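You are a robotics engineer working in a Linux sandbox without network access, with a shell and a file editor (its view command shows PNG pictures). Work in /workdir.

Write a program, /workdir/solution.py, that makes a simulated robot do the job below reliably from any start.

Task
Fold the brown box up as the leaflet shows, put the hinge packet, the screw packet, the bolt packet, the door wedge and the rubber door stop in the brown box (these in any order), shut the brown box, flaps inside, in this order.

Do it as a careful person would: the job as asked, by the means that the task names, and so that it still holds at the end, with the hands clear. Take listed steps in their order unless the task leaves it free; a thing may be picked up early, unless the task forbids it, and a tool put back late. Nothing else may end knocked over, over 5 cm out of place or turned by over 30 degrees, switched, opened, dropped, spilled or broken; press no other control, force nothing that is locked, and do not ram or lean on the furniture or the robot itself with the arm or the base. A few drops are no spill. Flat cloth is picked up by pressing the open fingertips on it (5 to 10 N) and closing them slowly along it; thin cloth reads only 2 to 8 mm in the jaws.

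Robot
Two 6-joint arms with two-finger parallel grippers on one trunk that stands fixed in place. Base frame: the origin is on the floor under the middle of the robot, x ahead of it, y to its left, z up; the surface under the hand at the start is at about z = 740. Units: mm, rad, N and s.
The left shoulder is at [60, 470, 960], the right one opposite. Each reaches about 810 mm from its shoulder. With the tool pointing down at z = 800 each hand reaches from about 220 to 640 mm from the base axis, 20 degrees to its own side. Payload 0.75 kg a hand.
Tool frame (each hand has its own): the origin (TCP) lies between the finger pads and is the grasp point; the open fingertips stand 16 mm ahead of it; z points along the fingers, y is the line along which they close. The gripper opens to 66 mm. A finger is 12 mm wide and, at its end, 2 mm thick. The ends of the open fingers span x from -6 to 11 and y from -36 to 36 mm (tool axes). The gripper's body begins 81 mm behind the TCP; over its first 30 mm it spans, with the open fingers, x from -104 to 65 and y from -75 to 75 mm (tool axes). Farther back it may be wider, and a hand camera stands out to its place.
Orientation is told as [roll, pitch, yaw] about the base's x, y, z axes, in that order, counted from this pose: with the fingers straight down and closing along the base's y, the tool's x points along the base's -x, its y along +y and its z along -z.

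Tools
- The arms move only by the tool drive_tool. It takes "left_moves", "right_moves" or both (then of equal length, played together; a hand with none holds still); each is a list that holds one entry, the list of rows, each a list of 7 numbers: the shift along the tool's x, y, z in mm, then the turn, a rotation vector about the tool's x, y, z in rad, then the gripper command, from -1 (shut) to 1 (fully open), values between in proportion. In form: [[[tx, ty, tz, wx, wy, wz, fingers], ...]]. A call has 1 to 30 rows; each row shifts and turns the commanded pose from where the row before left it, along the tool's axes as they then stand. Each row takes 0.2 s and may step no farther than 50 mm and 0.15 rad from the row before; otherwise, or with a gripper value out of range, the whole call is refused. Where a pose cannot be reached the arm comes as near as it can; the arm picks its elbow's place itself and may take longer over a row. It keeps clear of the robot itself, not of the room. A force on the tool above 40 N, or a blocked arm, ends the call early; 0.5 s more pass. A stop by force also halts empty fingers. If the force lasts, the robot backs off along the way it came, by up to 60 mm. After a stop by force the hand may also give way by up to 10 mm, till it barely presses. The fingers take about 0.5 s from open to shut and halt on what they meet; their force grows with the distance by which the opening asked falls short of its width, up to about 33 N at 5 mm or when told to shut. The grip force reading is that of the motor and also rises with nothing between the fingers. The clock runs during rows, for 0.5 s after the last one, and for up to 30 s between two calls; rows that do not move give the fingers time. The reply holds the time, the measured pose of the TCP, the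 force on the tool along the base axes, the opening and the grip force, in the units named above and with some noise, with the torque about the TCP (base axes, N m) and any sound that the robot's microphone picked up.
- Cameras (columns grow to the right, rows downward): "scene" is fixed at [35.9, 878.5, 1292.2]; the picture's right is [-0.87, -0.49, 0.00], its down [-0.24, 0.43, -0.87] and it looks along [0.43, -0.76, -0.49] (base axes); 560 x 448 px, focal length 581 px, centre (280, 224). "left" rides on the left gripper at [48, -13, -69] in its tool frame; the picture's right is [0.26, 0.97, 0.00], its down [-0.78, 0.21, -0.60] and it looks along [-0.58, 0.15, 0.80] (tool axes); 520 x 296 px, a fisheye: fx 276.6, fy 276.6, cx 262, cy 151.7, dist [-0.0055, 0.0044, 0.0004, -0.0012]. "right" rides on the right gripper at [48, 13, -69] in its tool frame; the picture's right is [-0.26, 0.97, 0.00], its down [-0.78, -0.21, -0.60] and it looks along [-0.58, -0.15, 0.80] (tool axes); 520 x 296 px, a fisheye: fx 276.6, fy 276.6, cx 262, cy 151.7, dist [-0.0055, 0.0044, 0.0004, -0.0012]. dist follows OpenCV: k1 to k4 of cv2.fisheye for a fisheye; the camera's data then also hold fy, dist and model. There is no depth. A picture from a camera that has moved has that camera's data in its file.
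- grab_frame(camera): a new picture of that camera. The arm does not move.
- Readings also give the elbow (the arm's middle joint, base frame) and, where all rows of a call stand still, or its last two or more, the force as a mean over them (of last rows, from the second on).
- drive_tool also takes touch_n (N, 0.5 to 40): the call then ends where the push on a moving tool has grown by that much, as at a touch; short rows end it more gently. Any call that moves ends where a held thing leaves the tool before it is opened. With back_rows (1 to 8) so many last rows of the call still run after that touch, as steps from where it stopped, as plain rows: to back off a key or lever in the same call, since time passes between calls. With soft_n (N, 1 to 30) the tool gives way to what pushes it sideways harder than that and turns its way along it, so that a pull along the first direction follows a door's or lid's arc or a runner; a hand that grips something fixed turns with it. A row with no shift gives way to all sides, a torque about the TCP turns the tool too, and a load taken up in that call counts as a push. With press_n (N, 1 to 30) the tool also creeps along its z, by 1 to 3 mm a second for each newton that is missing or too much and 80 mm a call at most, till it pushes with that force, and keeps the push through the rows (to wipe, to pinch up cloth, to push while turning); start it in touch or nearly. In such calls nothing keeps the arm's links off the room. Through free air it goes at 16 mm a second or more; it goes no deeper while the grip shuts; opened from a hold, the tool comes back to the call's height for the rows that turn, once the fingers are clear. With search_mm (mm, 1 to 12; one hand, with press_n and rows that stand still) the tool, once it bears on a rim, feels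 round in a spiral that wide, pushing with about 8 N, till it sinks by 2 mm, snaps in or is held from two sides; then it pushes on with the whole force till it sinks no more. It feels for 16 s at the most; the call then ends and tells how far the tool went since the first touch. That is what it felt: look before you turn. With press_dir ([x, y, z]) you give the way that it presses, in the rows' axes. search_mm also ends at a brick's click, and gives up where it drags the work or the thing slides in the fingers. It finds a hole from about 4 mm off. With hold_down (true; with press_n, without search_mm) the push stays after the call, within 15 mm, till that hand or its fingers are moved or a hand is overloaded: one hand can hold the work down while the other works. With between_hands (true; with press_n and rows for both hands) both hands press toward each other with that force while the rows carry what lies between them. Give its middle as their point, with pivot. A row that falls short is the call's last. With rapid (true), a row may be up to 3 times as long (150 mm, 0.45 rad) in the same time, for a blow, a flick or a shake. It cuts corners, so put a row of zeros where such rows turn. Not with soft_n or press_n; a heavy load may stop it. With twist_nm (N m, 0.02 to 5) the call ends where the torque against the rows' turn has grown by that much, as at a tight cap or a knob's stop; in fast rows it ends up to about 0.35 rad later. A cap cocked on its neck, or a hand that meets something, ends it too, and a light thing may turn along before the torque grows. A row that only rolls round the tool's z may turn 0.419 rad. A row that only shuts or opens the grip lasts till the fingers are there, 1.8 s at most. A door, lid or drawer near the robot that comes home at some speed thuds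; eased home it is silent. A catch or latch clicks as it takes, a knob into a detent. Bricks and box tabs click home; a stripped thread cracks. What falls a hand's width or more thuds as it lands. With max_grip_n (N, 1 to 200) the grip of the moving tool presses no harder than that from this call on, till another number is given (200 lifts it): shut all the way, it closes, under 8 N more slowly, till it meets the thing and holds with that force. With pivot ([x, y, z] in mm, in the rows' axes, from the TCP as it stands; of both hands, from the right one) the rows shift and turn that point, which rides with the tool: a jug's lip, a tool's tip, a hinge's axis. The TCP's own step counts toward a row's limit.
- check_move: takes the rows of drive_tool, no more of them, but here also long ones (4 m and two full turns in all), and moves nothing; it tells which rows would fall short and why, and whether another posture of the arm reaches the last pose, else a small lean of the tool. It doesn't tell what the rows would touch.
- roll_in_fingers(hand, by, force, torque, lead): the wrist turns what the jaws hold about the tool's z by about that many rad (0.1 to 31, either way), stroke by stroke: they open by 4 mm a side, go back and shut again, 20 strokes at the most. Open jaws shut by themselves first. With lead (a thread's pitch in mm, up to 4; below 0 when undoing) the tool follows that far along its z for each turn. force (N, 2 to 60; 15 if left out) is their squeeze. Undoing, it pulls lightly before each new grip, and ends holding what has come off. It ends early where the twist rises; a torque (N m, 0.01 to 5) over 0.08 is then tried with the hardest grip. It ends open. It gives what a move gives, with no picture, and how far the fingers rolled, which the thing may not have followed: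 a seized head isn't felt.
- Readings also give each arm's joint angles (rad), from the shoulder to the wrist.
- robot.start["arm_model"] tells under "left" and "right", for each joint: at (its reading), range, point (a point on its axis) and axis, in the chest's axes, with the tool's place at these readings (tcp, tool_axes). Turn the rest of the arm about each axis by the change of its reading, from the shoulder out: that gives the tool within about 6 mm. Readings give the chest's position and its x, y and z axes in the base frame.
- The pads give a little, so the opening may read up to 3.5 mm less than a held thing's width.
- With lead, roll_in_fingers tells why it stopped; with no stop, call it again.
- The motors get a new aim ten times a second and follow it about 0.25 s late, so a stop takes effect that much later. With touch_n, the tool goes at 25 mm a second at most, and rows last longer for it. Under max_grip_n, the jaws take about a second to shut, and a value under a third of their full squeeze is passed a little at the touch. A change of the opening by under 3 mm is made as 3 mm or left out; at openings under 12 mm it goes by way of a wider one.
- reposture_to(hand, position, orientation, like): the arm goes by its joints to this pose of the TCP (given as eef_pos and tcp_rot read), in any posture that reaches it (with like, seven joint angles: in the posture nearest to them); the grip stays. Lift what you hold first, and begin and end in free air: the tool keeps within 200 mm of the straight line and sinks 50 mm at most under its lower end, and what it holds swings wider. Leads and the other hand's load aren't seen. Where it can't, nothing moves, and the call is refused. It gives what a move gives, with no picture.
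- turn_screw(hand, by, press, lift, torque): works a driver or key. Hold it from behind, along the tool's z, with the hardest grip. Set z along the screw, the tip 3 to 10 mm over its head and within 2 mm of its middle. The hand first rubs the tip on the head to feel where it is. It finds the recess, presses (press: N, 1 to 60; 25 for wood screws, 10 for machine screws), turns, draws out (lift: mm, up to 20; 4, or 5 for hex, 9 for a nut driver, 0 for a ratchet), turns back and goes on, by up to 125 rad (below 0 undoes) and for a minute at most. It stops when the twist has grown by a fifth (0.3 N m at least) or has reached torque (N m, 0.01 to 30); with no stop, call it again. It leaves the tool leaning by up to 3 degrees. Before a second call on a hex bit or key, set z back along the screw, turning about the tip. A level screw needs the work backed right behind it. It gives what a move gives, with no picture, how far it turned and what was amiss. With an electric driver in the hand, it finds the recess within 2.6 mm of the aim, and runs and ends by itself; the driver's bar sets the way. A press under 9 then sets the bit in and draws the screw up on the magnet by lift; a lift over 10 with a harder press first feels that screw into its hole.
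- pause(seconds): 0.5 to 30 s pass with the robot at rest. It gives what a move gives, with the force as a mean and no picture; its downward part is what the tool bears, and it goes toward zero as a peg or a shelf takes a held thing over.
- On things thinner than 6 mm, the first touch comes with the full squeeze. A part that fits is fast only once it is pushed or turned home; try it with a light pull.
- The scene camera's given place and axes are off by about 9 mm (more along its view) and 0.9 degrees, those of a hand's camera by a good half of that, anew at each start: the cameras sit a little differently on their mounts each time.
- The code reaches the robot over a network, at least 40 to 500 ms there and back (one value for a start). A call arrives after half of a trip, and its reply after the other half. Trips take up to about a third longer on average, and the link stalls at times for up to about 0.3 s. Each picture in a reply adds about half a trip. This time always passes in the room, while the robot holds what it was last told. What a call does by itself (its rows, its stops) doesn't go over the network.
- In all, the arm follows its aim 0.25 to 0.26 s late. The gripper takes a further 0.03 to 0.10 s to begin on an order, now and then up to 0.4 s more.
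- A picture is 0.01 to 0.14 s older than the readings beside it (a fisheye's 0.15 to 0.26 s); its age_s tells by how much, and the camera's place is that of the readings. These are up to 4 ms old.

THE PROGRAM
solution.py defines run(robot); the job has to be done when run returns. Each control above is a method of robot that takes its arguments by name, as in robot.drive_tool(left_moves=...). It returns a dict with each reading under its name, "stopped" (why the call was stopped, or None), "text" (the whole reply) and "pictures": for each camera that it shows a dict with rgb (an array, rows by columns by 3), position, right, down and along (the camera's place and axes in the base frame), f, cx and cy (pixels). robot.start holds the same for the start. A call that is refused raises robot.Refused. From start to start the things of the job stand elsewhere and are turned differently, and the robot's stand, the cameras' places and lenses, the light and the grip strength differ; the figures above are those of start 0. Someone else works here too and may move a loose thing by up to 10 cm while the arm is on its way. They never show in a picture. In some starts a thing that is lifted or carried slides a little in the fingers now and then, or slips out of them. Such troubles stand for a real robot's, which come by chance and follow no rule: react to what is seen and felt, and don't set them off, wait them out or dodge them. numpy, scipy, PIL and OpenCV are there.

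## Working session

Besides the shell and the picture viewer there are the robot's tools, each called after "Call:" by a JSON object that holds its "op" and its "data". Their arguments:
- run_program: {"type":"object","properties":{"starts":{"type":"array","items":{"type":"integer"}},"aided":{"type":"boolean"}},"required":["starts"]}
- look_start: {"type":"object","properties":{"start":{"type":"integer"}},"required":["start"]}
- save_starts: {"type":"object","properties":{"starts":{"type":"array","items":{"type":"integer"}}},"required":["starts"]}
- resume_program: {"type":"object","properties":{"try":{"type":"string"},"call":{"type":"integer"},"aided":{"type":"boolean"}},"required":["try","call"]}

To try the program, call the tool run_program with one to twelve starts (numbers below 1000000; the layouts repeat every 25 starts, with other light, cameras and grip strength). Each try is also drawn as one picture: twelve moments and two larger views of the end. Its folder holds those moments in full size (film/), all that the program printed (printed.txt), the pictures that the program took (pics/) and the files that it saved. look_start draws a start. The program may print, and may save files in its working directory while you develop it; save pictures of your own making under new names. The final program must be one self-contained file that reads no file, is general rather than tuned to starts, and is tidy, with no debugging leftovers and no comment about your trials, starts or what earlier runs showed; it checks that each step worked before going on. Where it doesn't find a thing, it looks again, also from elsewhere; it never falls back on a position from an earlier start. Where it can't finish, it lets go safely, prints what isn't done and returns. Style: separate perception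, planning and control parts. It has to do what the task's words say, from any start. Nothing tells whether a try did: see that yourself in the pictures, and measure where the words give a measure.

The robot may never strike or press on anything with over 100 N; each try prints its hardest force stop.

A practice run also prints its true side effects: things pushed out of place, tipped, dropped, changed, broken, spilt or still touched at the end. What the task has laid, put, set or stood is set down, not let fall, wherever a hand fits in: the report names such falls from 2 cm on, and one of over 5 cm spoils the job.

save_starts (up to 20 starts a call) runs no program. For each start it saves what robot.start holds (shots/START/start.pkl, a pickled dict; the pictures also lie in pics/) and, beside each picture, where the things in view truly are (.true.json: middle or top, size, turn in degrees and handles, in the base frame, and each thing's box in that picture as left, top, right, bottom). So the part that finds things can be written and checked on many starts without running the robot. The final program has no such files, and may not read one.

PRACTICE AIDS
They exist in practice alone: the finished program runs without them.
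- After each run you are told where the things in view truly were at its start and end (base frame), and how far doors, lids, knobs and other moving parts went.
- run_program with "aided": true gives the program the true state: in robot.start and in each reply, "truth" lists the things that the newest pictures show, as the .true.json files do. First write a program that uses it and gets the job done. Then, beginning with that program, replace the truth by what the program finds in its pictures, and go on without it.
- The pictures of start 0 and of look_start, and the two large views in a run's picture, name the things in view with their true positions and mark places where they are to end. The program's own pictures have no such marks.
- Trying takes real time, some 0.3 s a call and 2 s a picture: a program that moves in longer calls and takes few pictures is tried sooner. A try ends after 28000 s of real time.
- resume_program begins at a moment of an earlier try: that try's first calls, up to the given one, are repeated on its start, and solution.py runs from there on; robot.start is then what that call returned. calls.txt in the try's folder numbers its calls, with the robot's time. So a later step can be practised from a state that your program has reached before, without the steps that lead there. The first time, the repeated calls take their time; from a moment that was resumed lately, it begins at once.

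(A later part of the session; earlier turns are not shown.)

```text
truly, parts that move: brown box left front ear turns from 90 (shut) to 0 (open) degrees: -0 at the start, -34.1 to 162.9 on the way, 89.5 at the end; brown box left lid wing turns from 90 (shut) to 0 (open) degrees: 0 at the start, 0 to 0.3 on the way, 0.2 at the end; brown box left back ear turns from 90 (shut) to 0 (open) degrees: 0 at the start, -34.4 to 161 on the way, 84.6 at the end; brown box left side turns from 90 (shut) to 0 (open) degrees: 0 at the start, 0 to 150.9 on the way, 88.9 at the end; brown box lid turns from 90 (shut) to 0 (open) degrees: 0 at the start, -0.5 to 2.4 on the way, -0.5 at the end; brown box back wall turns from 90 (shut) to 0 (open) degrees: -0 at the start, -3 to 0.2 on the way, -1.5 at the end; brown box front wall turns from 90 (shut) to 0 (open) degrees: -0 at the start, -0.2 to 90.5 on the way, 89.1 at the end; brown box wall top turns from 90 (shut) to 0 (open) degrees: -0 at the start, -0 to 79.1 on the way, 39.7 at the end

start 88: the program ran to its end; ended at 1494 s after 559 calls; force stops 0; side effects: none; picture: runs/079_start88/film.png
truly, at the start (base frame, mm): brown box middle [402.0, 59.0, 741.0], turned -169.0 degrees; hinge packet middle [383.0, 365.0, 749.0], turned 11.0 degrees; brown box inside top [402.0, 57.0, 743.0], turned -169.0 degrees; screw packet middle [486.0, 335.0, 750.0], turned 81.0 degrees; bolt packet middle [290.0, 331.0, 749.0], turned 65.0 degrees; door wedge middle [427.0, -327.0, 750.0], turned 44.0 degrees; rubber door stop middle [310.0, -445.0, 750.0], turned 70.0 degrees; brown box inner wall middle [372.0, 216.0, 741.0], turned to -0.0 degrees (shut 90.0, open 0.0); brown box wall top middle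 [377.0, 189.0, 741.0], turned to -0.0 degrees (shut 90.0, open 0.0); brown box front wall middle [382.0, 163.0, 741.0], turned to -0.0 degrees (shut 90.0, open 0.0); brown box left front ear middle [510.0, 188.0, 741.0], turned to -0.0 degrees (shut 90.0, open 0.0); brown box right back ear middle [293.0, -69.0, 741.0], turned to 0.0 degrees (shut 90.0, open 0.0); brown box back wall middle [421.0, -45.0, 741.0], turned to -0.0 degrees (shut 90.0, open 0.0); brown box right lid wing middle [322.0, -170.0, 741.0], turned to 0.0 degrees (shut 90.0, open 0.0); brown box right side middle [273.0, 34.0, 741.0], turned to 0.0 degrees (shut 90.0, open 0.0); brown box lid middle [440.0, -144.0, 741.0], turned to 0.0 degrees (shut 90.0, open 0.0)
truly, at the end (base frame, mm): brown box middle [402.0, 6.0, 741.0], turned -178.0 degrees; brown box inside top [402.0, 4.0, 743.0], turned -178.0 degrees; brown box wall top middle [399.0, 84.0, 790.0], turned to 88.4 degrees (shut 90.0, open 0.0); brown box front wall middle [399.0, 88.0, 766.0], turned to 89.4 degrees (shut 90.0, open 0.0); brown box inner wall middle [399.0, 81.0, 766.0], turned to 90.7 degrees (shut 90.0, open 0.0); brown box lid flap middle [399.0, 76.0, 771.0], turned to 87.3 degrees (shut 90.0, open 0.0); brown box back wall middle [405.0, -77.0, 766.0], turned to 87.3 degrees (shut 90.0, open 0.0); brown box lid middle [402.0, -1.0, 790.0], turned to 92.2 degrees (shut 90.0, open 0.0)
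truly, parts that move: brown box inner wall turns from 90 (shut) to 0 (open) degrees: -0 at the start, -0 to 108.8 on the way, 90.7 at the end; brown box wall top turns from 90 (shut) to 0 (open) degrees: -0 at the start, -0 to 99.9 on the way, 88.4 at the end; brown box front wall turns from 90 (shut) to 0 (open) degrees: -0 at the start, -0.2 to 90.6 on the way, 89.4 at the end; brown box left front ear turns from 90 (shut) to 0 (open) degrees: -0 at the start, -26.5 to 160.8 on the way, 89.6 at the end; brown box right back ear turns from 90 (shut) to 0 (open) degrees: 0 at the start, -31.5 to 160.8 on the way, 89.5 at the end; brown box back wall turns from 90 (shut) to 0 (open) degrees: -0 at the start, -4.7 to 90.5 on the way, 87.3 at the end; brown box right lid wing turns from 90 (shut) to 0 (open) degrees: 0 at the start, 0 to 169.2 on the way, 95 at the end; brown box right side turns from 90 (shut) to 0 (open) degrees: 0 at the start, 0 to 150.2 on the way, 91.1 at the end

start 79: the program ran to its end; ended at 1390 s after 550 calls; force stops 0; side effects: none; picture: runs/079_start79/film.png
truly, at the start (base frame, mm): brown box middle [459.0, 131.0, 741.0], turned -177.0 degrees; hinge packet middle [354.0, 348.0, 749.0], turned 21.0 degrees; brown box inside top [460.0, 129.0, 743.0], turned -177.0 degrees; screw packet middle [558.0, 423.0, 750.0], turned 46.0 degrees; bolt packet middle [632.0, 296.0, 749.0], turned 2.0 degrees; door wedge middle [474.0, -320.0, 750.0], turned 117.0 degrees; rubber door stop middle [345.0, -352.0, 750.0], turned 109.0 degrees; brown box inner wall middle [452.0, 290.0, 741.0], turned to -0.0 degrees (shut 90.0, open 0.0); brown box wall top middle [453.0, 264.0, 741.0], turned to -0.0 degrees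 (shut 90.0, open 0.0); brown box front wall middle [454.0, 236.0, 741.0], turned to -0.0 degrees (shut 90.0, open 0.0); brown box right front ear middle [324.0, 231.0, 741.0], turned to -0.0 degrees (shut 90.0, open 0.0); brown box left front ear middle [585.0, 244.0, 741.0], turned to -0.0 degrees (shut 90.0, open 0.0); brown box right lid wing middle [350.0, -85.0, 741.0], turned to 0.0 degrees (shut 90.0, open 0.0); brown box right back ear middle [334.0, 19.0, 741.0], turned to 0.0 degrees (shut 90.0, open 0.0); brown box right side middle [329.0, 124.0, 741.0], turned to 0.0 degrees (shut 90.0, open 0.0); brown box left side middle [590.0, 137.0, 741.0], turned to 0.0 degrees (shut 90.0, open 0.0)
truly, at the end (base frame, mm): brown box middle [388.0, 10.0, 741.0], turned 179.0 degrees; brown box inside top [388.0, 8.0, 743.0], turned 179.0 degrees; brown box wall top middle [389.0, 88.0, 790.0], turned to 88.1 degrees (shut 90.0, open 0.0); brown box front wall middle [389.0, 92.0, 766.0], turned to 89.4 degrees (shut 90.0, open 0.0); brown box inner wall middle [389.0, 85.0, 766.0], turned to 91.0 degrees (shut 90.0, open 0.0); brown box back wall middle [386.0, -73.0, 766.0], turned to 87.6 degrees (shut 90.0, open 0.0); brown box lid middle [388.0, 3.0, 787.0], turned to 94.2 degrees (shut 90.0, open 0.0); brown box right side middle [281.0, 12.0, 766.0], turned to 89.5 degrees (shut 90.0, open 0.0)
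truly, parts that move: brown box inner wall turns from 90 (shut) to 0 (open) degrees: -0 at the start, -0 to 109.4 on the way, 91 at the end; brown box wall top turns from 90 (shut) to 0 (open) degrees: -0 at the start, -0 to 97.3 on the way, 88.1 at the end; brown box front wall turns from 90 (shut) to 0 (open) degrees: -0 at the start, -0.2 to 90.7 on the way, 89.4 at the end; brown box right front ear turns from 90 (shut) to 0 (open) degrees: -0 at the start, -30.4 to 159.5 on the way, 89.6 at the end; brown box left front ear turns from 90 (shut) to 0 (open) degrees: -0 at the start, -26.1 to 161.1 on the way, 89.6 at the end; brown box right lid wing turns from 90 (shut) to 0 (open) degrees: 0 at the start, 0 to 172 on the way, 96.7 at the end; brown box right back ear turns from 90 (shut) to 0 (open) degrees: 0 at the start, -30.7 to 159.3 on the way, 89.4 at the end; brown box right side turns from 90 (shut) to 0 (open) degrees: 0 at the start, 0 to 150.1 on the way, 89.5 at the end
```

```bash
cd /workdir; for d in $(ls -d runs/* | tail -12); do echo $d; grep -E "FAILED|^== end|^layout|^tuck|^[a-z].*: " $d/out.txt | cut -c1-150 | head -14; done
```

```text
runs/079_start31
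layout 6
FAILED 822 Trouble('rolling the front wall till its tabs click home did not succeed')
runs/079_start52
layout 2
tuck 1 116
== end call 536 t 1392.6 real 2586 cpu 166 rows 4200
runs/079_start60
layout 10
tuck 1 116
== end call 526 t 1321.3 real 2448 cpu 167 rows 4190
runs/079_start61
layout 11
moving the door wedge aside: the door wedge is not in the fingers
tuck 1 116
tuck 2 122
== end call 594 t 1432.7 real 2706 cpu 167 rows 4276
runs/079_start64
layout 14
moving the door wedge aside: the door wedge is not in the fingers
raising a side: stopped in row 3 (left hand): the force on the tool passed its limit at 40 N (the readings are from after the stop); the commanded pos
tuck 1 116
FAILED 673 Trouble('shutting the lid did not succeed')
runs/079_start70
layout 20
tuck 1 116
== end call 591 t 1322.3 real 2590 cpu 164 rows 4064
runs/079_start71
layout 21
moving the door wedge aside: the door wedge is not in the fingers
packing the fittings: stopped in row 9 (left hand): the held thing left the tool; the commanded pose is now the measured one
tuck 1 116
== end call 590 t 1366.9 real 2664 cpu 170 rows 4262
runs/079_start73
layout 23
FAILED 261 Trouble('folding the left front ear did not succeed')
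runs/079_start74
layout 24
tuck 1 116
== end call 540 t 1359.9 real 2646 cpu 165 rows 3880
runs/079_start79
layout 4
tuck 1 116
== end call 550 t 1390.3 real 2578 cpu 161 rows 4265
runs/079_start80
layout 5
rolling the front wall till its tabs click home: the box is not to be seen
FAILED 488 Trouble('the box is not to be seen')
runs/079_start88
layout 13
packing the fittings: the bolt packet is not in the fingers
packing the fittings: the fitting has landed on something
packing the fittings: the fitting has landed on something
packing the fittings: the fitting has landed on something
tuck 1 116
== end call 559 t 1493.6 real 2790 cpu 182 rows 4492
```

```bash
cd /workdir; cat src/h_job.py
```

```text
# ======================================================================================
# The job
# ======================================================================================

# Where the box stands for each kind of work: x, and y toward the shoulder of the hand on its front wall's side.
AT_FRONT, FOR_BACK_EARS, AT_BACK, FOR_PACKING, FOR_SHUTTING = (395, 60), (382, -25), (395, -25), (385, 5), (400, 5)

# How far above the floor the fingertips squeeze the rolled wall, from one try to the next.
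GRIPS = (0, 9, 13)

# Where each fitting goes in the box: how far toward the robot, how far to its right, and the turn of its length.
PLACES = {'door wedge': (-26, 47, 0), 'rubber door stop': (56, 35, 90),
          'hinge packet': (-54, -19, 90), 'bolt packet': (1, -19, 90), 'screw packet': (55, -27, 90)}

# Spots that the hand cameras look at in search of the fittings: x, y toward the hand's side, and how the fingers close.
SURVEY = ((380, 360, Y), (540, 360, X), (420, 480, Y), (620, 280, X), (300, 360, Y), (660, 280, Y), (500, 320, X),
          (340, 0, Y), (500, 560, Y), (500, 40, Y), (300, 440, Y), (700, 400, Y), (450, 280, -X), (540, 120, X), (330, 120, Y))


class Job:
    """The steps of the task. Each looks at what it has done and tries again where that falls short."""

    def __init__(self, robot):
        self.rig = Rig(robot)
        self._box = None
        self.near = 1                   # the sign of the box's side that faces the robot
        self.holder = None              # the hand that holds the box still
        self.fittings = {}              # those that are still to be packed, as last seen
        self.placed = {}                # those that the fingers have set down in the box, with their poses in its frame
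        self.packed = {}                # likewise those that have then been found to lie well

    @property
    def box(self):
        return self._box

    @box.setter
    def box(self, box):
        self._box, self.rig.obstacle = box, room_taken(box)

    @property
    def front(self):
        """The hand on the front wall's side."""
        return self.rig.hands[self.near < 0]

    @property
    def back(self):
        return self.rig.hands[self.near > 0]

    def other(self, hand):
        return self.rig.hands[hand is self.rig.left]

    def angle(self, hinge):
        return self.box.angles.get(hinge, 0.0)

    def expect(self, angles):
        self.box = Box(self.box.pose, {**self.box.angles, **angles})

    def station(self, place):
        return Pose.on_table(place[0], place[1] * self.near, 90 + 90 * self.near)

    # ---- Moving about

    def rise(self, hand, height):
        lift = height - hand.goal.point[2]
        if lift > 0:
            inward = unit((hand.arm.shoulder - hand.goal.point) * (1, 1, 0)) * max(0, hand.arm.stretch(tool_of(hand.goal)) - 550)
            hand.play(hand.script().by(UP * min(lift, 45)).by(UP * max(0, lift - 45) + inward))

    def park(self, hand):
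        rest = vec(340, 400 * hand.arm.side, 970)
        if np.linalg.norm(hand.goal.point - rest) > 1:
            self.rise(hand, TABLE + 70)
            hand.play(Script(BASE, rest, DOWN))

    def use(self, hand):
        """Get the other hand out of the way, unless it holds the box."""
        if self.other(hand) is not self.holder:
            self.park(self.other(hand))
        return hand

    def let_go(self, hand):
        """Stop pushing, open the fingers and back off along them."""
        script = hand.script().by(UP * 2, force=0 * UP, rows=3).to(rows=2)
        cramped = hand is self.holder or self.packed
        script.to(opening=np.clip(hand.reading('width') + 12, 36, OPEN) if cramped else OPEN, rows=3)
        hand.play(script.by(UP * 8, pace=0.2).by(unit(UP - script.last.axes[:, 2]) * 60).call())
        hand.carrying = 0.0
        if hand is self.holder:
            self.holder = None

    def release(self):
        if self.holder:
            self.let_go(self.holder)

    def hold(self, hand, script):
        self.use(hand)
        self.holder = hand
        hand.play(script)

    def recover(self):
        """After a mishap: both hands off the work and out of the way."""
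        for hand in self.rig.hands:
            hand.queue = []
            tip = hand.tool.outward(TIP)
            if tip[2] < max(TABLE + 70, headroom(self.rig.obstacle, tip)) or hand is self.holder:
                self.let_go(hand)
        self.holder = None
        for hand in self.rig.hands:
            self.park(hand)

    def attempt(self, act, what, recheck=None):
        """Try an action; after a mishap `recheck` finds out how things stand."""
        try:
            act()
        except Trouble as trouble:
            print(f'{what}: {trouble}')
            self.recover()
            if recheck:
                recheck()

    def until(self, done, act, tries, what, recheck=None):
        """Repeat an action till its aim is reached."""
        for _ in range(tries):
            if done():
                return
            self.attempt(act, what, recheck)
        if not done():
            raise Trouble(what + ' did not succeed')

    def fold(self, hand, hinge, least, act, tries):
        """Work on a crease till it stays at an angle; `least` gives that angle for each try, the last for all further."""
        aims = list(np.atleast_1d(least))

        def next_try():
            if len(aims) > 1:
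                aims.pop(0)
            act()

        def recheck():
            middle = Shape(self.box.angles).places[hinge].outward(PANELS[hinge].outline).mean(0)
            self.look(hand, middle * (0.6, 0.8, 0), PANELS[hinge].outward, [between(hinge, -40 * ('ear' in hinge), 110)])

        self.until(lambda: self.angle(hinge) > aims[0], next_try, tries, 'folding the ' + hinge, recheck)

    # ---- Seeing the box

    def view(self, hand, frame, target, axes, distance, both_rolls=True):
        self.use(hand)
        hand.play(plan_look(hand.arm, frame, vec(*target), axes, distance, hand.joints[5] / 2, both_rolls))
        view = hand.view()
        if self.holder and self.holder is not hand:
            view.hide(self.holder.tool, self.holder.reading('width'))
        return view

    def look(self, hand, target, closing=X, doubts=(), along=-UP):
        """Find the box and the angles in doubt; look from farther off if it is not where it should be.

        A hand that leans has its camera on the lower side, from where heights show best.
        """
        for distance, shift in ((280, 24), (360, 48), (420, 130)):
            axes = tool_axes(along, closing)
            view = self.view(hand, self.box.pose, target, rolled(axes) if axes[2, 0] > 0.2 else axes, distance, abs(axes[2, 0]) < 0.2)
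            fit = locate_box(view, self.box, doubts, shift)
            if fit.support > 0.7 and fit.count > 25:
                self.box = fit.box
                return view
            closing = np.cross(UP, closing)
        raise Trouble('the box is not to be seen')

    def calibrate(self):
        """Find the blank, and by looking at it from many sides how both arms misread their poses."""
        self.rig.together({hand: Script(BASE, (340, 400 * hand.arm.side, 970), DOWN) for hand in self.rig.hands})
        calibration = Calibration([hand.arm for hand in self.rig.hands])
        for hand in self.rig.hands:
            for x, y in ((350, 30), (400, 120), (400, -60)):
                view = self.view(hand, BASE, (x, y * hand.arm.side, TABLE), DOWN, 400)
                fit = track_flat_blank(view, calibration.blank, 56) if calibration.blank else None
                if not fit or fit.support < 0.75:
                    fit = find_flat_blank(view)
                if fit.support > 0.75 and fit.count > 60:
                    calibration.add(view, fit)
                    break
            else:
                raise Trouble('the flat box is not to be seen')
            for count, script in enumerate(plan_calibration(hand.arm, calibration.blank, 8)):
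                hand.adopt()
                hand.play(script)
                view = hand.view()
                fit = track_flat_blank(view, calibration.blank, 42 if count < 4 else 21)
                if fit.support > 0.75 and fit.count > 35:
                    calibration.add(view, fit)
            calibration.add_fingertips(hand.arm)
            hand.adopt()
        self.box = Box(calibration.blank, {})
        self.near = 1 if abs(self.box.pose.yaw) > 90 else -1

    # ---- Folding

    def arrange(self, place, hand, plan=lambda box: None):
        """Drag the box to a station, or as near to it as lets a plan be carried out, unless it stands well."""
        def works(pose):
            return is_possible(plan, Box(pose, self.box.angles))

        spots = {shift: self.station((place[0] + shift, place[1])) for shift in range(-30, 37, 6)}
        for _ in range(3):
            off = spots[0].inverse().then(self.box.pose)
            at_station = abs(off.origin[0]) < 32 and abs(off.origin[1]) < 22 and abs(off.yaw) < 6
            if at_station and works(self.box.pose):
                return
            good = {shift for shift, spot in spots.items() if works(spot)}
            if at_station and not good:
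                return
            self.release()
            best = min(list(spots)[1:-1], key=lambda shift: abs(shift) - 100 * (shift in good)
                       - 30 * len(good & {shift - 6, shift + 6}))
            for dragger in (hand, self.other(hand)):
                try:
                    script = plan_drag(dragger.arm, self.box, spots[best])
                    break
                except OutOfReach:
                    continue
            else:
                return
            self.use(dragger).play(script)
            self.box = Box(spots[best], self.box.angles)
            self.look(hand, (0, -30 if hand is self.front else 110, 0))

    def stroke(self, hand, flap, angle, peak):
        """One stroke on a flap that lies on the table or leans over it; returns how far it was bent."""
        pinch = plan_pinch(hand.arm, self.box.pose, flap, angle, peak)
        self.use(hand).play(pinch)
        stand = stand_for(flap, angle)
        if angle < 33:
            stand = np.clip(hand.reading('width') + 0.5 - reach_of(flap, angle), stand - 7, stand + 5)
        hand.play(add_stroke(hand.script(self.box.pose), flap, angle, stand, peak))
        return sum(crease_stroke(flap.length, angle, stand, peak), [])[-1][1]

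    def crease(self, hand, hinge, along, peak, place=None):
        """A stroke on a flap, with the box at a station if one is given, and a look at the result."""
        flap = flap_of(hinge, along)
        if place:
            self.arrange(place, hand, lambda box: plan_pinch(hand.arm, box.pose, flap, max(0, self.angle(hinge)), peak))
        angle = max(0, self.angle(hinge))
        rest = max(angle, rest_after(self.stroke(hand, flap, angle, peak)))
        self.expect({hinge: rest})
        self.look(hand, flap.hinge, flap.outward, [between(hinge, max(0, angle - 10), rest + 15)],
                  -UP - flap.outward * 0.3 * (rest < 55))

    def crease_first_side(self):
        """Work on whichever side can be reached where the blank lies."""
        for side in sorted((self.near, -self.near), key=lambda side: -round(self.angle(sided('side', side)) / 10)):
            for hand, along in sorted(((self.front, -60), (self.back, 60)), key=lambda choice: np.linalg.norm(
                    self.box.pose.outward(Y * choice[1]) - choice[0].arm.shoulder)):
                try:
                    return self.crease(hand, sided('side', side), along, 160)
                except OutOfReach:
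                    continue
        raise OutOfReach('no side of the blank can be reached')

    def raise_sides(self):
        hand, helper = self.front, self.back
        sides = [sided('side', side) for side in (self.near, -self.near)]

        def overbend(name):
            """The ears meet the flat walls on the way and are left splayed."""
            def plan(box):
                return plan_overbend(hand.arm, box.pose, flap_of(name, -30), self.angle(name))

            self.arrange(AT_FRONT, hand, plan)
            if not self.holder:
                self.hold(helper, plan_hold(helper.arm, self.box.pose, 150, Y * 0.4))
                self.look(hand, (0, -40, 0))
            hand.play(plan(self.box))
            ears = [name.replace('side', ear) for ear in ('front ear', 'back ear')]
            self.expect({name: 87, **dict.fromkeys(ears, self.angle(ears[0]) - 15)})
            options = [{**side, **dict.fromkeys(ears, ear)} for side in between(name, 70, 100) for ear in (-15, -28, -40)]
            self.look(hand, (0, -40, 0), doubts=[options])
            if self.angle(name) < 82:
                self.look(hand, flap_of(name, -30).hinge * 0.8, Y, [options])

        self.until(lambda: max(map(self.angle, sides)) > 60, self.crease_first_side, 12, 'raising a side',
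                   lambda: self.look(hand, (0, 0, 0), doubts=[between(name, 0, 80) for name in sides]))
        for name in sides:
            self.fold(hand, name, 60, lambda: self.crease(hand, name, -60, 160, AT_FRONT), 12)
        for name in sides:
            self.fold(hand, name, (82, 80, 77), lambda: overbend(name), 4)
        self.release()

    def fold_ears(self, end):
        """The two ears at the back (1) or at the front (-1)."""
        hand, place = (self.back, FOR_BACK_EARS) if end > 0 else (self.front, AT_FRONT)
        helper = self.other(hand)

        def fold(side, name):
            self.arrange(place, hand, lambda box: plan_ear(hand.arm, box, side, end, 168))
            if not self.holder:
                self.hold(helper, plan_hold(helper.arm, self.box.pose, -35 if end > 0 else 150, -Y * 0.4 * end))
                self.look(hand, (0, 80 * end, 10))
            hand.play(plan_ear(hand.arm, self.box, side, end, 168))
            self.expect({name: 86})
            self.look(hand, (0, 80 * end, 10), doubts=[between(name, -40, 115)])

        for side in (self.near, -self.near):
            name = sided('back ear' if end > 0 else 'front ear', side)
            self.fold(hand, name, (78, 78, 72), lambda: fold(side, name), 5)
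        self.release()

    def roll_front_wall(self):
        hand, helper = self.front, self.back
        hinges = ('front wall', 'wall top', 'inner wall')
        rolled_up = dict(zip(hinges, (90, 87, 93)))

        def folds():
            return self.angle('wall top') + self.angle('inner wall')

        def look_at_top():
            options = [dict(zip(hinges, (0, total * 0.8, total * 0.2))) for total in range(0, 76, 3)]
            self.look(hand, (0, -140, 0), X, [options], -UP + Y * 0.3)

        def crease():
            flap = flap_of('wall top', 0)
            self.arrange(AT_FRONT, hand, lambda box: plan_pinch(hand.arm, box.pose, flap, 0, 130))
            self.stroke(hand, flap, max(0, folds()), 130)
            look_at_top()
< truncated lines 327-446 >
...held())
            elif bent() < 169:
                self.expect({'back wall': 88, 'lid': 77, 'lid flap': 70})

        def tuck(tucked):
            """From the nearly shut lid: guide the flap in, push the lid home, and see whether it stays there."""
            entered = NEARLY_SHUT + 12
            front.play(plan_tuck(front.arm, self.box, tucked))
            self.rig.together({front: follow_flap(front.script(self.box.pose), self.box, tucked, entered),
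                               back: push_lid(back.script(self.box.pose), NEARLY_SHUT, entered, 4)})
            front.play(front.script(self.box.pose).by((0, -12, 4), force=0 * UP, pace=0.3).by((0, -50, 40)))
            end = entered if back.miss[2] > 8 else 181
            if end > entered:
                back.play(push_lid(back.script(self.box.pose), entered, end, 8).to(rows=2))
            back.play(push_lid(back.script(self.box.pose).to(force=0 * UP), end, NEARLY_SHUT - 2, 1.5))
            look_at_flap(lowered)

        def close():
            self.arrange(FOR_SHUTTING, front)
            sprung = self.angle('lid') > 22
            if sprung:
                leaning = min(92 + self.angle('lid'), NEARLY_SHUT)
                self.hold(front, plan_fence(front.arm, self.box))
                back.play(plan_raise_bent_lid(back.arm, self.box, leaning))
                front.play(front.script(self.box.pose).by((0, -50, 10)).to((0, -150, 130)))
            else:
                leaning = 124
                self.steady()
                back.play(plan_raise_lid(back.arm, self.box, leaning))
                self.release()
                front.play(Script(self.box.pose, (0, -150, 130), from_the_front(45)))
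            back.play(push_lid(back.script(self.box.pose), leaning, NEARLY_SHUT, 3))
            self.holder = back
            look_at_flap(lowered if sprung else [])
            for more in (0, 6, 12):
                if bent() < 169:
                    tuck(TUCKED + more)
            back.play(back.script().by(UP * 70, force=0 * UP))
            self.holder = None
            look()

        def press():
            self.use(front).play(plan_press(front.arm, self.box.pose, vec(0, -55, 55), 12))
            look()

        self.look_at_lid()
        self.until(lambda: bent() > 172.5, lambda: press() if bent() > 168 else close(), 5, 'shutting the lid', look)

    # ---- The fittings

    def hand_for(self, fitting):
        return min(self.rig.hands, key=lambda hand: np.linalg.norm(fitting.pose.origin - hand.arm.shoulder))

    def sight(self, view, name):
        """A fitting as it lies on the table, on the floor of the box or on another one in there."""
        fitting = find_fitting(view, name, TABLE + CARD)
        if fitting or self.angle('front wall') < 80:
            return fitting
        inside = (find_fitting(view, name, floor, name in self.placed) for floor in (TABLE + CARD, TABLE + 22))
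        return next((each for each in inside if each and self.is_inside(each)), None)

    def survey(self, names):
        """Look over the table till the named fittings are found."""
        missing = set(names)
        for name in names:
            self.fittings.pop(name, None)
        for x, y, closing in SURVEY:
            for hand in self.rig.hands:
                if any((name in PACKETS) == (hand is self.rig.left) for name in missing) or (missing and y < 200):
                    view = self.view(hand, BASE, (x, y * hand.arm.side, TABLE), tool_axes(-UP, closing), 380)
                    for name in list(missing):
                        fitting = self.sight(view, name)
                        if fitting:
                            self.fittings[name] = fitting
                            missing.remove(name)
        if missing:
            raise Trouble('not to be seen: ' + ', '.join(sorted(missing)))

    def examine(self, name):
        """Take a close look at a fitting, and look for it anew if it has gone."""
        for _ in range(3):
            if name not in self.fittings:
                self.survey([name])
            known = self.fittings.pop(name)
            hand = self.hand_for(known)
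            for distance in (170, 300):
                view = self.view(hand, BASE, known.pose.origin + UP * 10, tool_axes(-UP, known.pose.axes[:, 1]), distance)
                fitting = self.sight(view, name)
                if fitting:
                    self.fittings[name] = fitting
                    if np.linalg.norm(fitting.pose.origin - known.pose.origin) < 40:
                        return fitting
                    break
        raise Trouble(f'the {name} is not to be seen from close by')

    def others(self, name):
        """The corners of all other fittings."""
        return ([fitting.corners for fitting in self.fittings.values() if fitting.name != name]
                + [self.box.pose.outward(fitting.corners) for fitting in self.packed.values()])

    def is_inside(self, fitting):
        x, y, _ = self.box.pose.inward(fitting.corners).T
        return np.abs(x).max() < SIDE_X + 4 and -END_Y < y.min() and y.max() < END_Y + 2

    def lies_well(self, fitting):
        """Whether a fitting is on the floor of the box, clear of where the lid's flap and wings come down."""
        x, y, z = self.box.pose.inward(fitting.corners).T
        return np.abs(x).max() < 90 and -66 < y.min() and y.max() < 75 and z.min() < 10

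    def set_down(self, hand, script, leeway):
        """Carry what the hand holds to where a script ends, and let go of it unless it is too high by over `leeway`."""
        self.rise(hand, script.goals[-1].point[2] + 36)
        hand.play(script)
        if hand.reading('width') < hand.carrying - 9:
            raise Slipped('the fitting is no longer in the fingers')
        if hand.miss[2] > leeway:
            raise Trouble('the fitting has landed on something')
        opening, hand.carrying = min(OPEN, hand.carrying + 9), 0.0
        hand.play(hand.script().to(opening=opening, rows=3).by(UP * 25, pace=0.4).by(UP * 50))

    def transfer(self, fitting, targets, height, lean, leeway=12):
        """Pick a fitting up and set it down in one of the target poses."""
        name, hand = fitting.name, self.hand_for(fitting)
        obstacles = self.others(name) + (walls_of(self.box) if self.is_inside(fitting) else [])
        move = plan_transfer(hand.arm, fitting, targets, obstacles, height, lean)
        hand.play(move.pick)
        if hand.miss[2] > 7:
            raise Trouble('a finger has landed on something')
        hand.play(hand.script().grip())
        if abs(hand.reading('width') - move.width + 2) > 6:
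            raise Trouble(f'the {name} is not in the fingers')
        hand.carrying = move.width
        try:
            self.set_down(hand, move.place, leeway)
        except Slipped:
            self.fittings[name] = fitting._replace(pose=Pose(vec(*hand.tool.origin[:2], TABLE), fitting.pose.axes))
            raise
        except Trouble:
            self.set_down(hand, move.put_back, np.inf)
            raise
        self.fittings[name] = fitting._replace(pose=move.target)

    def slide(self, fitting, shift):
        self.hand_for(fitting).play(plan_draw(self.hand_for(fitting).arm, fitting, shift))
        self.fittings[fitting.name] = fitting._replace(pose=Pose(fitting.pose.origin + shift, fitting.pose.axes))

    def draw_near(self, fitting):
        """Slide a fitting that cannot be taken where it lies toward the middle of the hand's reach."""
        way = unit((vec(400, 430 * self.hand_for(fitting).arm.side, 0) - fitting.pose.origin) * (1, 1, 0))
        obstacles = self.others(fitting.name) + [footprint(self.box)]
        shifts = [turn(UP, angle) @ way * length for length in (110, 70) for angle in (0, 20, -20, 40, -40)]

        def room(shift):
            swept = np.vstack([fitting.corners + shift / 3, fitting.corners + shift])
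            return min(20, *(gap(swept, obstacle) for obstacle in obstacles))

        self.slide(fitting, max(shifts, key=room))
        self.examine(fitting.name)

    def work_zone(self):
        """Where the blank and the hands will be during the folding."""
        flat = [self.box.pose] + [self.station(place) for place in (AT_FRONT, AT_BACK)]
        return np.vstack([*(footprint(Box(pose, {})) for pose in flat),
                          self.station(AT_FRONT).outward([(-20, -215, 0), (20, -215, 0)])])

    def set_aside(self, fitting, zone):
        """Move a fitting to a free spot outside a zone, from where it is easily packed."""
        side, others = self.hand_for(fitting).arm.side, self.others(fitting.name)
        spots = [Pose.on_table(x, y * side, yaw) for x in range(300, 541, 20) for y in range(320, 541, 20)
                 for yaw in ((90, -90) if fitting.name in PACKETS else (0, 180))]

        def cost(spot):
            corners = fitting._replace(pose=spot).corners
            room = min(gap(corners, zone) - 10, *(gap(corners, other) for other in others))
            return 30 * max(0, 40 - room) + np.linalg.norm(spot.origin - fitting.pose.origin)

        try:
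            self.transfer(fitting, sorted(spots, key=cost)[:2], 62 if self.is_inside(fitting) else 40, 40)
        except OutOfReach:
            self.draw_near(fitting)

    def places_for(self, fitting, pose):
        """Both ways for a fitting to lie in the box: at its own place, or as near to it as the others leave room."""
        def place(x, y, yaw):
            return Pose(vec(x * self.near, 3 + y * self.near, 2 * CARD), turn(UP, yaw))

        def cost(spot):
            corners = fitting._replace(pose=place(*spot)).corners
            beyond = max(np.abs(corners[:, 0]).max() - 88, np.abs(corners[:, 1] - 2).max() - 64)
            room = min((gap(corners, other.corners) for other in self.packed.values()), default=9)
            room_left = min((gap(corners, other.corners) for other in reserved), default=9)
            return (50 * (max(0, beyond) + max(0, 5 - room)) + 20 * max(0, 8 - room_left)
                    + np.linalg.norm(np.subtract(spot, own) * (1, 1, 0.2)))

        own = PLACES[fitting.name]
        reserved = [Fitting(name, STANCES[name][0], place(*spot)) for name, spot in PLACES.items()
                    if name != fitting.name and name not in self.packed]
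        spots = [np.add(own, (x, y, 0)) for x in range(-6, 7, 2) for y in range(-6, 7, 2)]
        if min(map(cost, spots)) > 250:
            spots += [(x, y, yaw) for x in range(-72, 73, 6) for y in range(-48, 49, 6) for yaw in (0, 90)]
        x, y, yaw = min(spots, key=cost)
        return [pose.then(place(x, y, yaw + flip)) for flip in (0, 180)]

    def plan_packing(self, fitting, pose):
        return plan_transfer(self.hand_for(fitting).arm, fitting, self.places_for(fitting, pose), [], 62, 15)

    def clear_table(self):
        """Move the fittings that are in the way of the folding, or that could not be packed from where they lie."""
        zone, tries = self.work_zone(), dict.fromkeys(STANCES, 0)

        def is_ready(name):
            fitting = self.fittings.get(name)
            if not fitting or gap(fitting.corners, zone) < 28:
                return False
            return tries[name] > 2 or is_possible(self.plan_packing, fitting, self.station((FOR_PACKING[0] - 18, FOR_PACKING[1])))

        def move(name):
            tries[name] += 1
            self.set_aside(self.examine(name), zone)

        self.survey(list(STANCES))
        for name in sorted(STANCES, key=lambda name: -gap(self.fittings[name].corners, zone)):
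            self.until(lambda: is_ready(name), lambda: move(name), 8, f'moving the {name} aside')
        self.look(self.front, (0, 0, 0))

    def pack(self):
        tries = dict.fromkeys(PLACES, 0)

        def note(fitting):
            """Count a fitting as packed if it lies well, or is at least inside and cannot be set right."""
            self.packed.pop(fitting.name, None)
            self.fittings[fitting.name] = fitting
            if self.lies_well(fitting) or (tries[fitting.name] > 5 and self.is_inside(fitting)):
                self.packed[fitting.name] = in_box_frame(self.fittings.pop(fitting.name))

        def find(name):
            """Where a fitting is. One that is seen nowhere else lies where the fingers felt it land in the box."""
            try:
                return self.examine(name)
            except Trouble:
                if name not in self.placed:
                    raise
                print(f'the {name} cannot be made out where it was set down in the box')
                return self.placed[name]._replace(pose=self.box.pose.then(self.placed[name].pose))

        def in_box_frame(fitting):
            return fitting._replace(pose=self.box.pose.inverse().then(fitting.pose))

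        def put_next():
            name = min((name for name in PLACES if name not in self.packed), key=lambda name: tries[name] // 4)
            tries[name] += 1
            known = self.fittings.get(name)
            self.arrange(FOR_PACKING, self.front, lambda box: known and self.plan_packing(known, box.pose))
            fitting = find(name)
            note(fitting)
            if name in self.packed:
                return
            places = self.places_for(fitting, self.box.pose)
            self.placed.pop(name, None)
            try:
                self.transfer(fitting, places, 62, 15, leeway=12 if tries[name] < 3 else 24)
                self.placed[name] = in_box_frame(self.fittings[name])
            except OutOfReach:
                if not self.is_inside(fitting):
                    return self.set_aside(fitting, footprint(self.box))
                self.slide(fitting, (places[0].origin - fitting.pose.origin) * (1, 1, 0))
            view = self.look(self.hand_for(fitting), (0, 0, 15), Y)
            for seen in filter(None, [self.sight(view, each) for each in (name, *self.packed)]):
                note(seen)

        self.until(lambda: len(self.packed) == len(PLACES), put_next, 22, 'packing the fittings', self.look_at_lid)

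    def steps(self):
        return [('find the box', self.calibrate),
                ('make room for folding', self.clear_table),
                ('raise the sides', self.raise_sides),
                ('fold the back ears in', lambda: self.fold_ears(1)),
                ('fold the front ears in', lambda: self.fold_ears(-1)),
                ('roll the front wall', self.roll_front_wall),
                ('fold the wings and the flap of the lid', self.fold_lid_flaps),
                ('raise the back wall and the lid', self.raise_back_wall),
                ('put the fittings in the box', self.pack),
                ('shut the box', self.shut)]


def run(robot):
    job = Job(robot)
    steps = job.steps()
    try:
        while steps:
            steps[0][1]()
            steps.pop(0)
    except (Trouble, robot.Refused) as trouble:
        print(f'Stopped: {trouble}. Not done: ' + '; '.join(name for name, _ in steps))
    job.recover()
```

```bash
cd /workdir; sed -n '/^== 9/,$p' runs/079_start64/out.txt | cut -c1-260 | head -70; echo ------; sed -n '/^== 4/,$p' runs/079_start73/out.txt | cut -c1-260 | head -50
```

```text
== 9 shut the box call 593 t 1521.4 real 2866 cpu 162
595 l 390,9,-180 d[ 6. -4.] -1 s0.77/98 *bw 39/? *lid 2/5
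609 l 392,10,-180 d[ 6. -4.] -0 s0.87/58 *bw 90/90 *lid 69/70 *fl 66/68 llw 112/98
tuck 1 116
616 l 394,-7,-180 d[ 6. -4.] -1 s0.86/96 *bw 90/88 *lid 92/75 *fl 88/68 llw 112/98
620 l 394,-8,180 d[ 6. -3.] -1 s0.74/145 *bw 46/? *lid 55/45 *fl 54/69
630 l 395,-5,-180 d[ 7. -4.] -1 s0.83/93 *bw 89/88 *lid 89/74 *fl 86/68 llw 112/98
634 l 396,-6,-180 d[ 6. -3.] -0 s0.75/147 *bw 47/? *lid 52/45 *fl 56/69
643 l 397,-2,-179 d[ 6. -4.] -1 s0.84/95 *bw 88/86 *lid 92/76 *fl 88/68 llw 111/98
647 l 398,-3,-179 d[ 6. -4.] -1 s0.72/138 *bw 44/? *lid 55/45 *fl 55/69
656 l 399,1,-179 d[ 6. -4.] -1 s0.84/95 *bw 89/88 *lid 89/74 *fl 87/68 llw 111/98
660 l 399,0,-179 d[ 7. -4.] -1 s0.74/145 *bw 45/? *lid 54/45 *fl 55/69
669 l 401,4,-179 d[ 6. -5.] -1 s0.83/93 *bw 89/88 *lid 89/73 *fl 88/68 llw 111/98
673 l 401,3,-179 d[ 6. -4.] -1 s0.77/149 *bw 45/? *lid 54/45 *fl 54/69
FAILED 673 Trouble('shutting the lid did not succeed')

------
== 4 fold the front ears in call 214 t 550.4 real 1218 cpu 82
220 l 390,56,179 d[0. 2.] -0 s0.98/144 
225 l 391,59,179 d[-1. -0.] -0 s0.96/134 
231 l 389,61,179 d[ 1. -1.] -0 s0.97/123 *rfe 99/86
237 l 389,59,179 d[0. 2.] 1 s0.98/117 rfe 99/86 *fle 56/?
243 l 387,61,179 d[2. 0.] 1 s0.99/118 rfe 99/86 *fle 58/?
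249 l 390,61,179 d[1. 1.] 0 s0.89/112 rfe 99/86 *fle 58/?
255 l 398,61,178 d[-0.  1.] 0 s0.95/118 rfe 99/86 *fle 60/?
261 l 404,61,176 d[-0.  1.] -0 s0.98/121 rfe 99/86 *fle 63/?
FAILED 261 Trouble('folding the left front ear did not succeed')
```

```bash
cd /workdir; sed -n 325,450p src/h_job.py; cat dev/lk.py
```

```text
            self.stroke(hand, flap, max(0, folds()), 130)
            look_at_top()

        def look_at_wall(lean=0.0):
            options = [dict(zip(hinges, (wall, total * share, total * (1 - share)))) for wall in range(0, 61, 10)
                       for total, share in ((20, 0.8), (40, 0.8), (55, 0.7), (70, 0.7), (85, 0.6), (100, 0.5), (115, 0.45))
                       if total > 50 or not wall]
            self.look(hand, (0, -70 - 80 * lean, 25), X, [[rolled_up] + options], -UP + Y * lean)

        def lock(raised):
            width = 23
            for _ in range(3):
                self.use(hand).play(rock_wall(hand.script(self.box.pose), width, raised))
                width = hand.reading('width')
                if width > 31:
                    raise Trouble('the inner wall has jammed between the fingers')
                if width < 11:
                    break
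            hand.play(leave_wall(hand.script(self.box.pose), raised))
            self.expect(rolled_up)
            look_at_wall()

        def is_lying():
            return self.angle('front wall') < 15

        def roll():
            if is_lying() and folds() < 45:
                crease()
            self.arrange(AT_FRONT, hand, lambda box: plan_roll(hand.arm, box.pose, 25))
            self.hold(helper, plan_hold(helper.arm, self.box.pose, 35, Y * 0.6, 36))
            self.look(hand, (0, -130, 0))
            if is_lying():
                hand.play(plan_crimp(hand.arm, self.box.pose, folds()))
                if hand.reading('width') > 3.6:
                    hand.play(crimp_again(hand.script(self.box.pose)))
                hand.play(lift_by_top(hand.script(self.box.pose)))
                self.expect(dict(zip(hinges, (27, 50, 20))))
                look_at_wall(0.5)
            if is_lying():
                raise Trouble('the front wall has not come up')
            hand.play(plan_roll(hand.arm, self.box.pose, self.angle('front wall')))
            for _ in range(3):
                if hand.miss[2] > 4:
                    hand.play(hand.script().to(force=hand.goal.force - 4 * UP).to())
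            raised = next(grips)
            hand.play(take_wall(hand.script(self.box.pose), raised))
            self.release()
            lock(raised)

        def seat():
            self.use(hand).play(plan_press(hand.arm, self.box.pose, vec(0, -78, 52), 18))
            look_at_wall()

        def lock_again():
            hand.play(plan_straddle(hand.arm, self.box.pose))
            lock(0)

        remedies, grips = cycle((seat, seat, lock_again)), cycle(GRIPS)
        for _ in range(2):
            self.attempt(crease, 'creasing the top of the front wall', look_at_top)
        self.until(lambda: self.angle('front wall') > 80 and self.rig.clicks >= 2,
                   lambda: next(remedies)() if self.angle('front wall') > 80 else roll(), 12,
                   'rolling the front wall till its tabs click home', look_at_wall)

    def fold_lid_flaps(self):
        for name, along, peak, least in ((sided('lid wing', self.near), 24, 175, (90, 90, 90, 90, 90, 90, 86)),
                                         (sided('lid wing', -self.near), 34, 175, (90, 90, 90, 90, 90, 90, 90, 90, 86)),
                                         ('lid flap', 0, 128, 58)):
            self.fold(self.back, name, least, lambda: self.crease(self.back, name, along, peak, AT_BACK), 12)

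    def steady(self):
        self.hold(self.front, plan_steady(self.front.arm, self.box, self.near))

    def look_at_lid(self):
        """With the lid anywhere between lying and upright."""
        options = [{'back wall': wall, 'lid': lid} for wall in range(0, 61, 5) for lid in range(0, wall + 1, 8)]
        self.look(self.front, (0, 60, 40), X, [options])

    def raise_back_wall(self):
        def lift():
            self.arrange(FOR_SHUTTING, self.front, lambda box: plan_break_back_wall(self.back.arm, box, self.near))
            if not self.holder:
                self.steady()
                self.look(self.back, (0, 190, 0))
            self.back.play(plan_break_back_wall(self.back.arm, self.box, self.near))
            self.expect({'back wall': 22})
            self.look(self.back, (0, 170, 40), doubts=[between('back wall', 0, 50)])

        def stand_up():
            if not self.holder:
                self.arrange(FOR_SHUTTING, self.front)
                self.steady()
            script = push_lid(plan_raise_lid(self.back.arm, self.box, 112).call(), 112, 45, 0)
            self.back.play(script.by(Y * 50).by(UP * 60))
            self.expect({'back wall': 38, 'lid': 6})
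            self.release()
            self.look_at_lid()

        self.until(lambda: self.angle('back wall') > 14, lift, 4, 'lifting the lid', self.look_at_lid)
        self.until(lambda: self.angle('back wall') + self.angle('lid') > 33, stand_up, 3, 'raising the back wall', self.look_at_lid)

    def shut(self):
        front, back = self.front, self.back
        lowered = [{'back wall': 88, 'lid': lid, 'lid flap': 88} for lid in range(78, 97, 2)]
        ajar = [{'back wall': wall, 'lid': lid, 'lid flap': 55}
                for wall in (35, 45, 55, 70) for lid in range(wall - 35, wall + 11, 6)]

        def bent():
            return self.angle('back wall') + self.angle('lid')

        def look(*doubts):
            self.look(front, (0, -60, 30), X, doubts or [lowered + ajar, between('lid flap', 20, 90)], back_ray(-62))

        def look_at_flap(others):
            """The lid lies against the finger that has pushed it, unless it is in one of the other states."""
            def held():
                return {'back wall': 90, 'lid': lid_under(self.box.pose.inward(back.tool.outward(TIP))), 'lid flap': 66}

            self.expect(held())
            look([{**held(), 'lid flap': flap} for flap in range(54, 79, 6)] + others)
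            if bent() < 164:
                self.expect(held())
            elif bent() < 169:
                self.expect({'back wall': 88, 'lid': 77, 'lid flap': 70})

        def tuck(tucked):
# lk.py run:call ... : redo logged looks and draw them
from dbg import *
def load(run):
    r=sorted(glob.glob('/workdir/runs/'+run+'*'))[0]; return pickle.load(open(r+'/log.pkl','rb'))[0]
def viewof(d):
    A=Arm(d['arm']); A.errors=d['errors']; A.mount=Pose(*d['mount']); v=View(d['pic'],A,d.get('w',66)); v.clear=d['clear']*1.0 if 'clear' in d else v.clear; return v
def truth(d): return {t['name'][10:]:t['now'] for t in d['truth'] if 'now' in t}
if __name__=='__main__':
    ims=[]
    for a in sys.argv[1:]:
        run,n=a.split(':'); d=[d for k,m,d in load(run) if k=='l' and m==int(n)][0]; v=viewof(d)
        f=locate_box(v,Box(Pose(*d['box'][0]),d['box'][1]),d['doubts'],d['shift']); T=truth(d)
        ims.append(draw(v,f.box,a+' '+' '.join('%.0f/%.0f'%(f.box.angles[h],T.get(h,-99)) for o in d['doubts'] for h in o[0]),1.2))
    show(ims,2)
```

```bash
cd /workdir; sed -n '/^def locate_box/,/^def /p;/^def between/,/^def /p' src/d_vision.py src/c_model.py; grep -n "^def \|^class " src/d_vision.py src/c_model.py src/e_plan.py
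```

```text
def between(hinge, low, high):
    return [{hinge: angle} for angle in np.arange(low, high + 1, 2.5)]


def locate_box(view, box, doubts, shift):
def locate_box(view, box, doubts, shift):
    """The box near where it is expected. Each of the `doubts` is a list of options for some hinge angles."""
    unsure = {hinge for options in doubts for hinge in options[0]}
    box = Box(Pose.on_table(*box.pose.origin[:2], box.pose.yaw), box.angles)
    steady = [name for name in NAMES if name not in family(unsure)]
    step = 2 + shift / 12
    yaws = np.arange(-(shift // step // 2), shift // step // 2 + 1) * step * 0.6
    fits = [refine(view, guess, windows=(2 * step + 2, 6, 4, 2), panels=steady)
            for guess in search(view, box, shift, yaws, step, steady, best=2)]
    box = max(fits, key=lambda fit: fit.count * fit.support).box
    for options in doubts:
        box = likeliest(view, box, options)
    hinges = {name: 5.0 if name in unsure else 1.5 for name in NAMES if name in unsure or box.angles.get(name)}
    return refine(view, box, hinges, windows=(4, 3, 2))


LOOSE = (30, 30, 15, 0.06, 0.06, 0.2)


def track_flat_blank(view, pose, shift):
src/d_vision.py:6:def stated_camera(picture):
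src/d_vision.py:11:def sample(image, pixels):
src/d_vision.py:15:def ramp(value, low, high):
src/d_vision.py:19:class View:
src/d_vision.py:84:class Edges:
src/d_vision.py:176:def refine(view, box, hinges=(), spread=(20, 20, 2, 0.005, 0.005, 0.1), windows=(8, 5, 3, 2), panels=NAMES):
src/d_vision.py:212:def search(view, box, shift, yaws, step, panels=NAMES, best=1):
src/d_vision.py:232:def find_flat_blank(view):
src/d_vision.py:246:def likeliest(view, box, options):
src/d_vision.py:260:def between(hinge, low, high):
src/d_vision.py:264:def locate_box(view, box, doubts, shift):
src/d_vision.py:283:def track_flat_blank(view, pose, shift):
src/d_vision.py:290:class Calibration:
src/d_vision.py:339:def standing_out(image, size=81):
src/d_vision.py:345:def masks_for(view, name, on_card):
src/d_vision.py:365:def fit_outline(view, outline, corners, floor):
src/d_vision.py:383:def find_fitting(view, name, floor, on_card=False):
src/d_vision.py:408:def is_printed(view, outline):
src/d_vision.py:415:def on_the_table(point):
src/c_model.py:9:def sided(kind, sign):
src/c_model.py:13:def _panels():
src/c_model.py:48:def _outline_edges(panel):
src/c_model.py:55:def _panel_planes():
src/c_model.py:64:def _edge_samples(spacing=5.0):
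src/c_model.py:81:def family(names):
src/c_model.py:90:class Shape:
src/c_model.py:135:def _block(length, width, height):
src/c_model.py:140:def _packet(length, width, height):
src/c_model.py:144:def _wedge():
src/c_model.py:150:def _puck():
src/c_model.py:160:class Fitting(namedtuple('Fitting', 'name stance pose')):
src/e_plan.py:13:def tool_of(goal):
src/e_plan.py:17:class Script:
src/e_plan.py:82:def joint_path(arm, script):
src/e_plan.py:102:def headroom(obstacle, tip):
src/e_plan.py:108:def choose(arm, write, orientations, both_rolls=True, roll=0.0, then=lambda script: script):
src/e_plan.py:121:def is_possible(plan, *arguments):
src/e_plan.py:129:def swung(axes, most, step=4):
src/e_plan.py:134:def leaned(arm, frame, point, axes, most, step=4):
src/e_plan.py:140:def fingertip(axes, way, opening):
src/e_plan.py:145:def aim_camera(arm, frame, target, distance, axes):
src/e_plan.py:150:def plan_look(arm, frame, target, axes, distance, roll=0.0, both_rolls=True):
src/e_plan.py:155:def plan_calibration(arm, blank, count):
src/e_plan.py:175:def flap_of(name, along):
src/e_plan.py:184:def rest_after(peak):
src/e_plan.py:189:def reach_of(flap, angle):
src/e_plan.py:194:def stand_for(flap, angle):
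src/e_plan.py:199:def crease_stroke(length, angle, stand, peak):
src/e_plan.py:223:def add_stroke(script, flap, angle, stand, peak):
src/e_plan.py:248:def plan_pinch(arm, frame, flap, angle, peak):
src/e_plan.py:266:def plan_hold(arm, frame, y, away, opening=OPEN):
src/e_plan.py:279:def plan_overbend(arm, frame, flap, angle):
src/e_plan.py:306:def plan_ear(arm, box, side, end, peak):
src/e_plan.py:329:def front_ray(angle):
src/e_plan.py:333:def on_inner_wall(wall, folds, radius=44.7):
src/e_plan.py:338:def behind_inner_wall(folds, radius=32):
src/e_plan.py:344:def pinch_top(script, level):
src/e_plan.py:350:def plan_crimp(arm, frame, folds):
src/e_plan.py:364:def bend_top(script):
src/e_plan.py:368:def crimp_again(script):
src/e_plan.py:375:def lift_by_top(script):
src/e_plan.py:388:def plan_roll(arm, frame, wall):
src/e_plan.py:414:def take_wall(script, raised):
src/e_plan.py:429:def plan_straddle(arm, frame):
src/e_plan.py:437:def rock_wall(script, width, raised):
src/e_plan.py:453:def leave_wall(script, raised):
src/e_plan.py:466:def plan_press(arm, frame, top, force):
src/e_plan.py:475:def plan_drag(arm, box, station):
src/e_plan.py:502:def back_ray(angle):
src/e_plan.py:506:def on_lid(wall, lid, along, above=0.0):
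src/e_plan.py:511:def from_the_front(lean):
src/e_plan.py:517:def plan_steady(arm, box, side):
src/e_plan.py:528:def plan_break_back_wall(arm, box, side):
src/e_plan.py:551:def on_lid_outside(total):
src/e_plan.py:557:def lid_under(tip):
src/e_plan.py:566:def push_lid(script, start, end, force=2.5):
src/e_plan.py:575:def plan_raise_lid(arm, box, total):
src/e_plan.py:588:def plan_raise_bent_lid(arm, box, total):
src/e_plan.py:602:def plan_fence(arm, box):
src/e_plan.py:610:def on_flap(box, lid, flap, radius):
src/e_plan.py:617:def plan_tuck(arm, box, tucked):
src/e_plan.py:632:def follow_flap(script, box, tucked, total):
src/e_plan.py:645:def gap(a, b):
src/e_plan.py:650:def footprint(box):
src/e_plan.py:654:def room_taken(box):
src/e_plan.py:664:def finger_prints(fitting, grasp, opening, height):
src/e_plan.py:671:def grasps(fitting, lean):
src/e_plan.py:684:def walls_of(box):
src/e_plan.py:693:def plan_transfer(arm, fitting, targets, obstacles, height, lean):
src/e_plan.py:725:def plan_draw(arm, fitting, shift):
```

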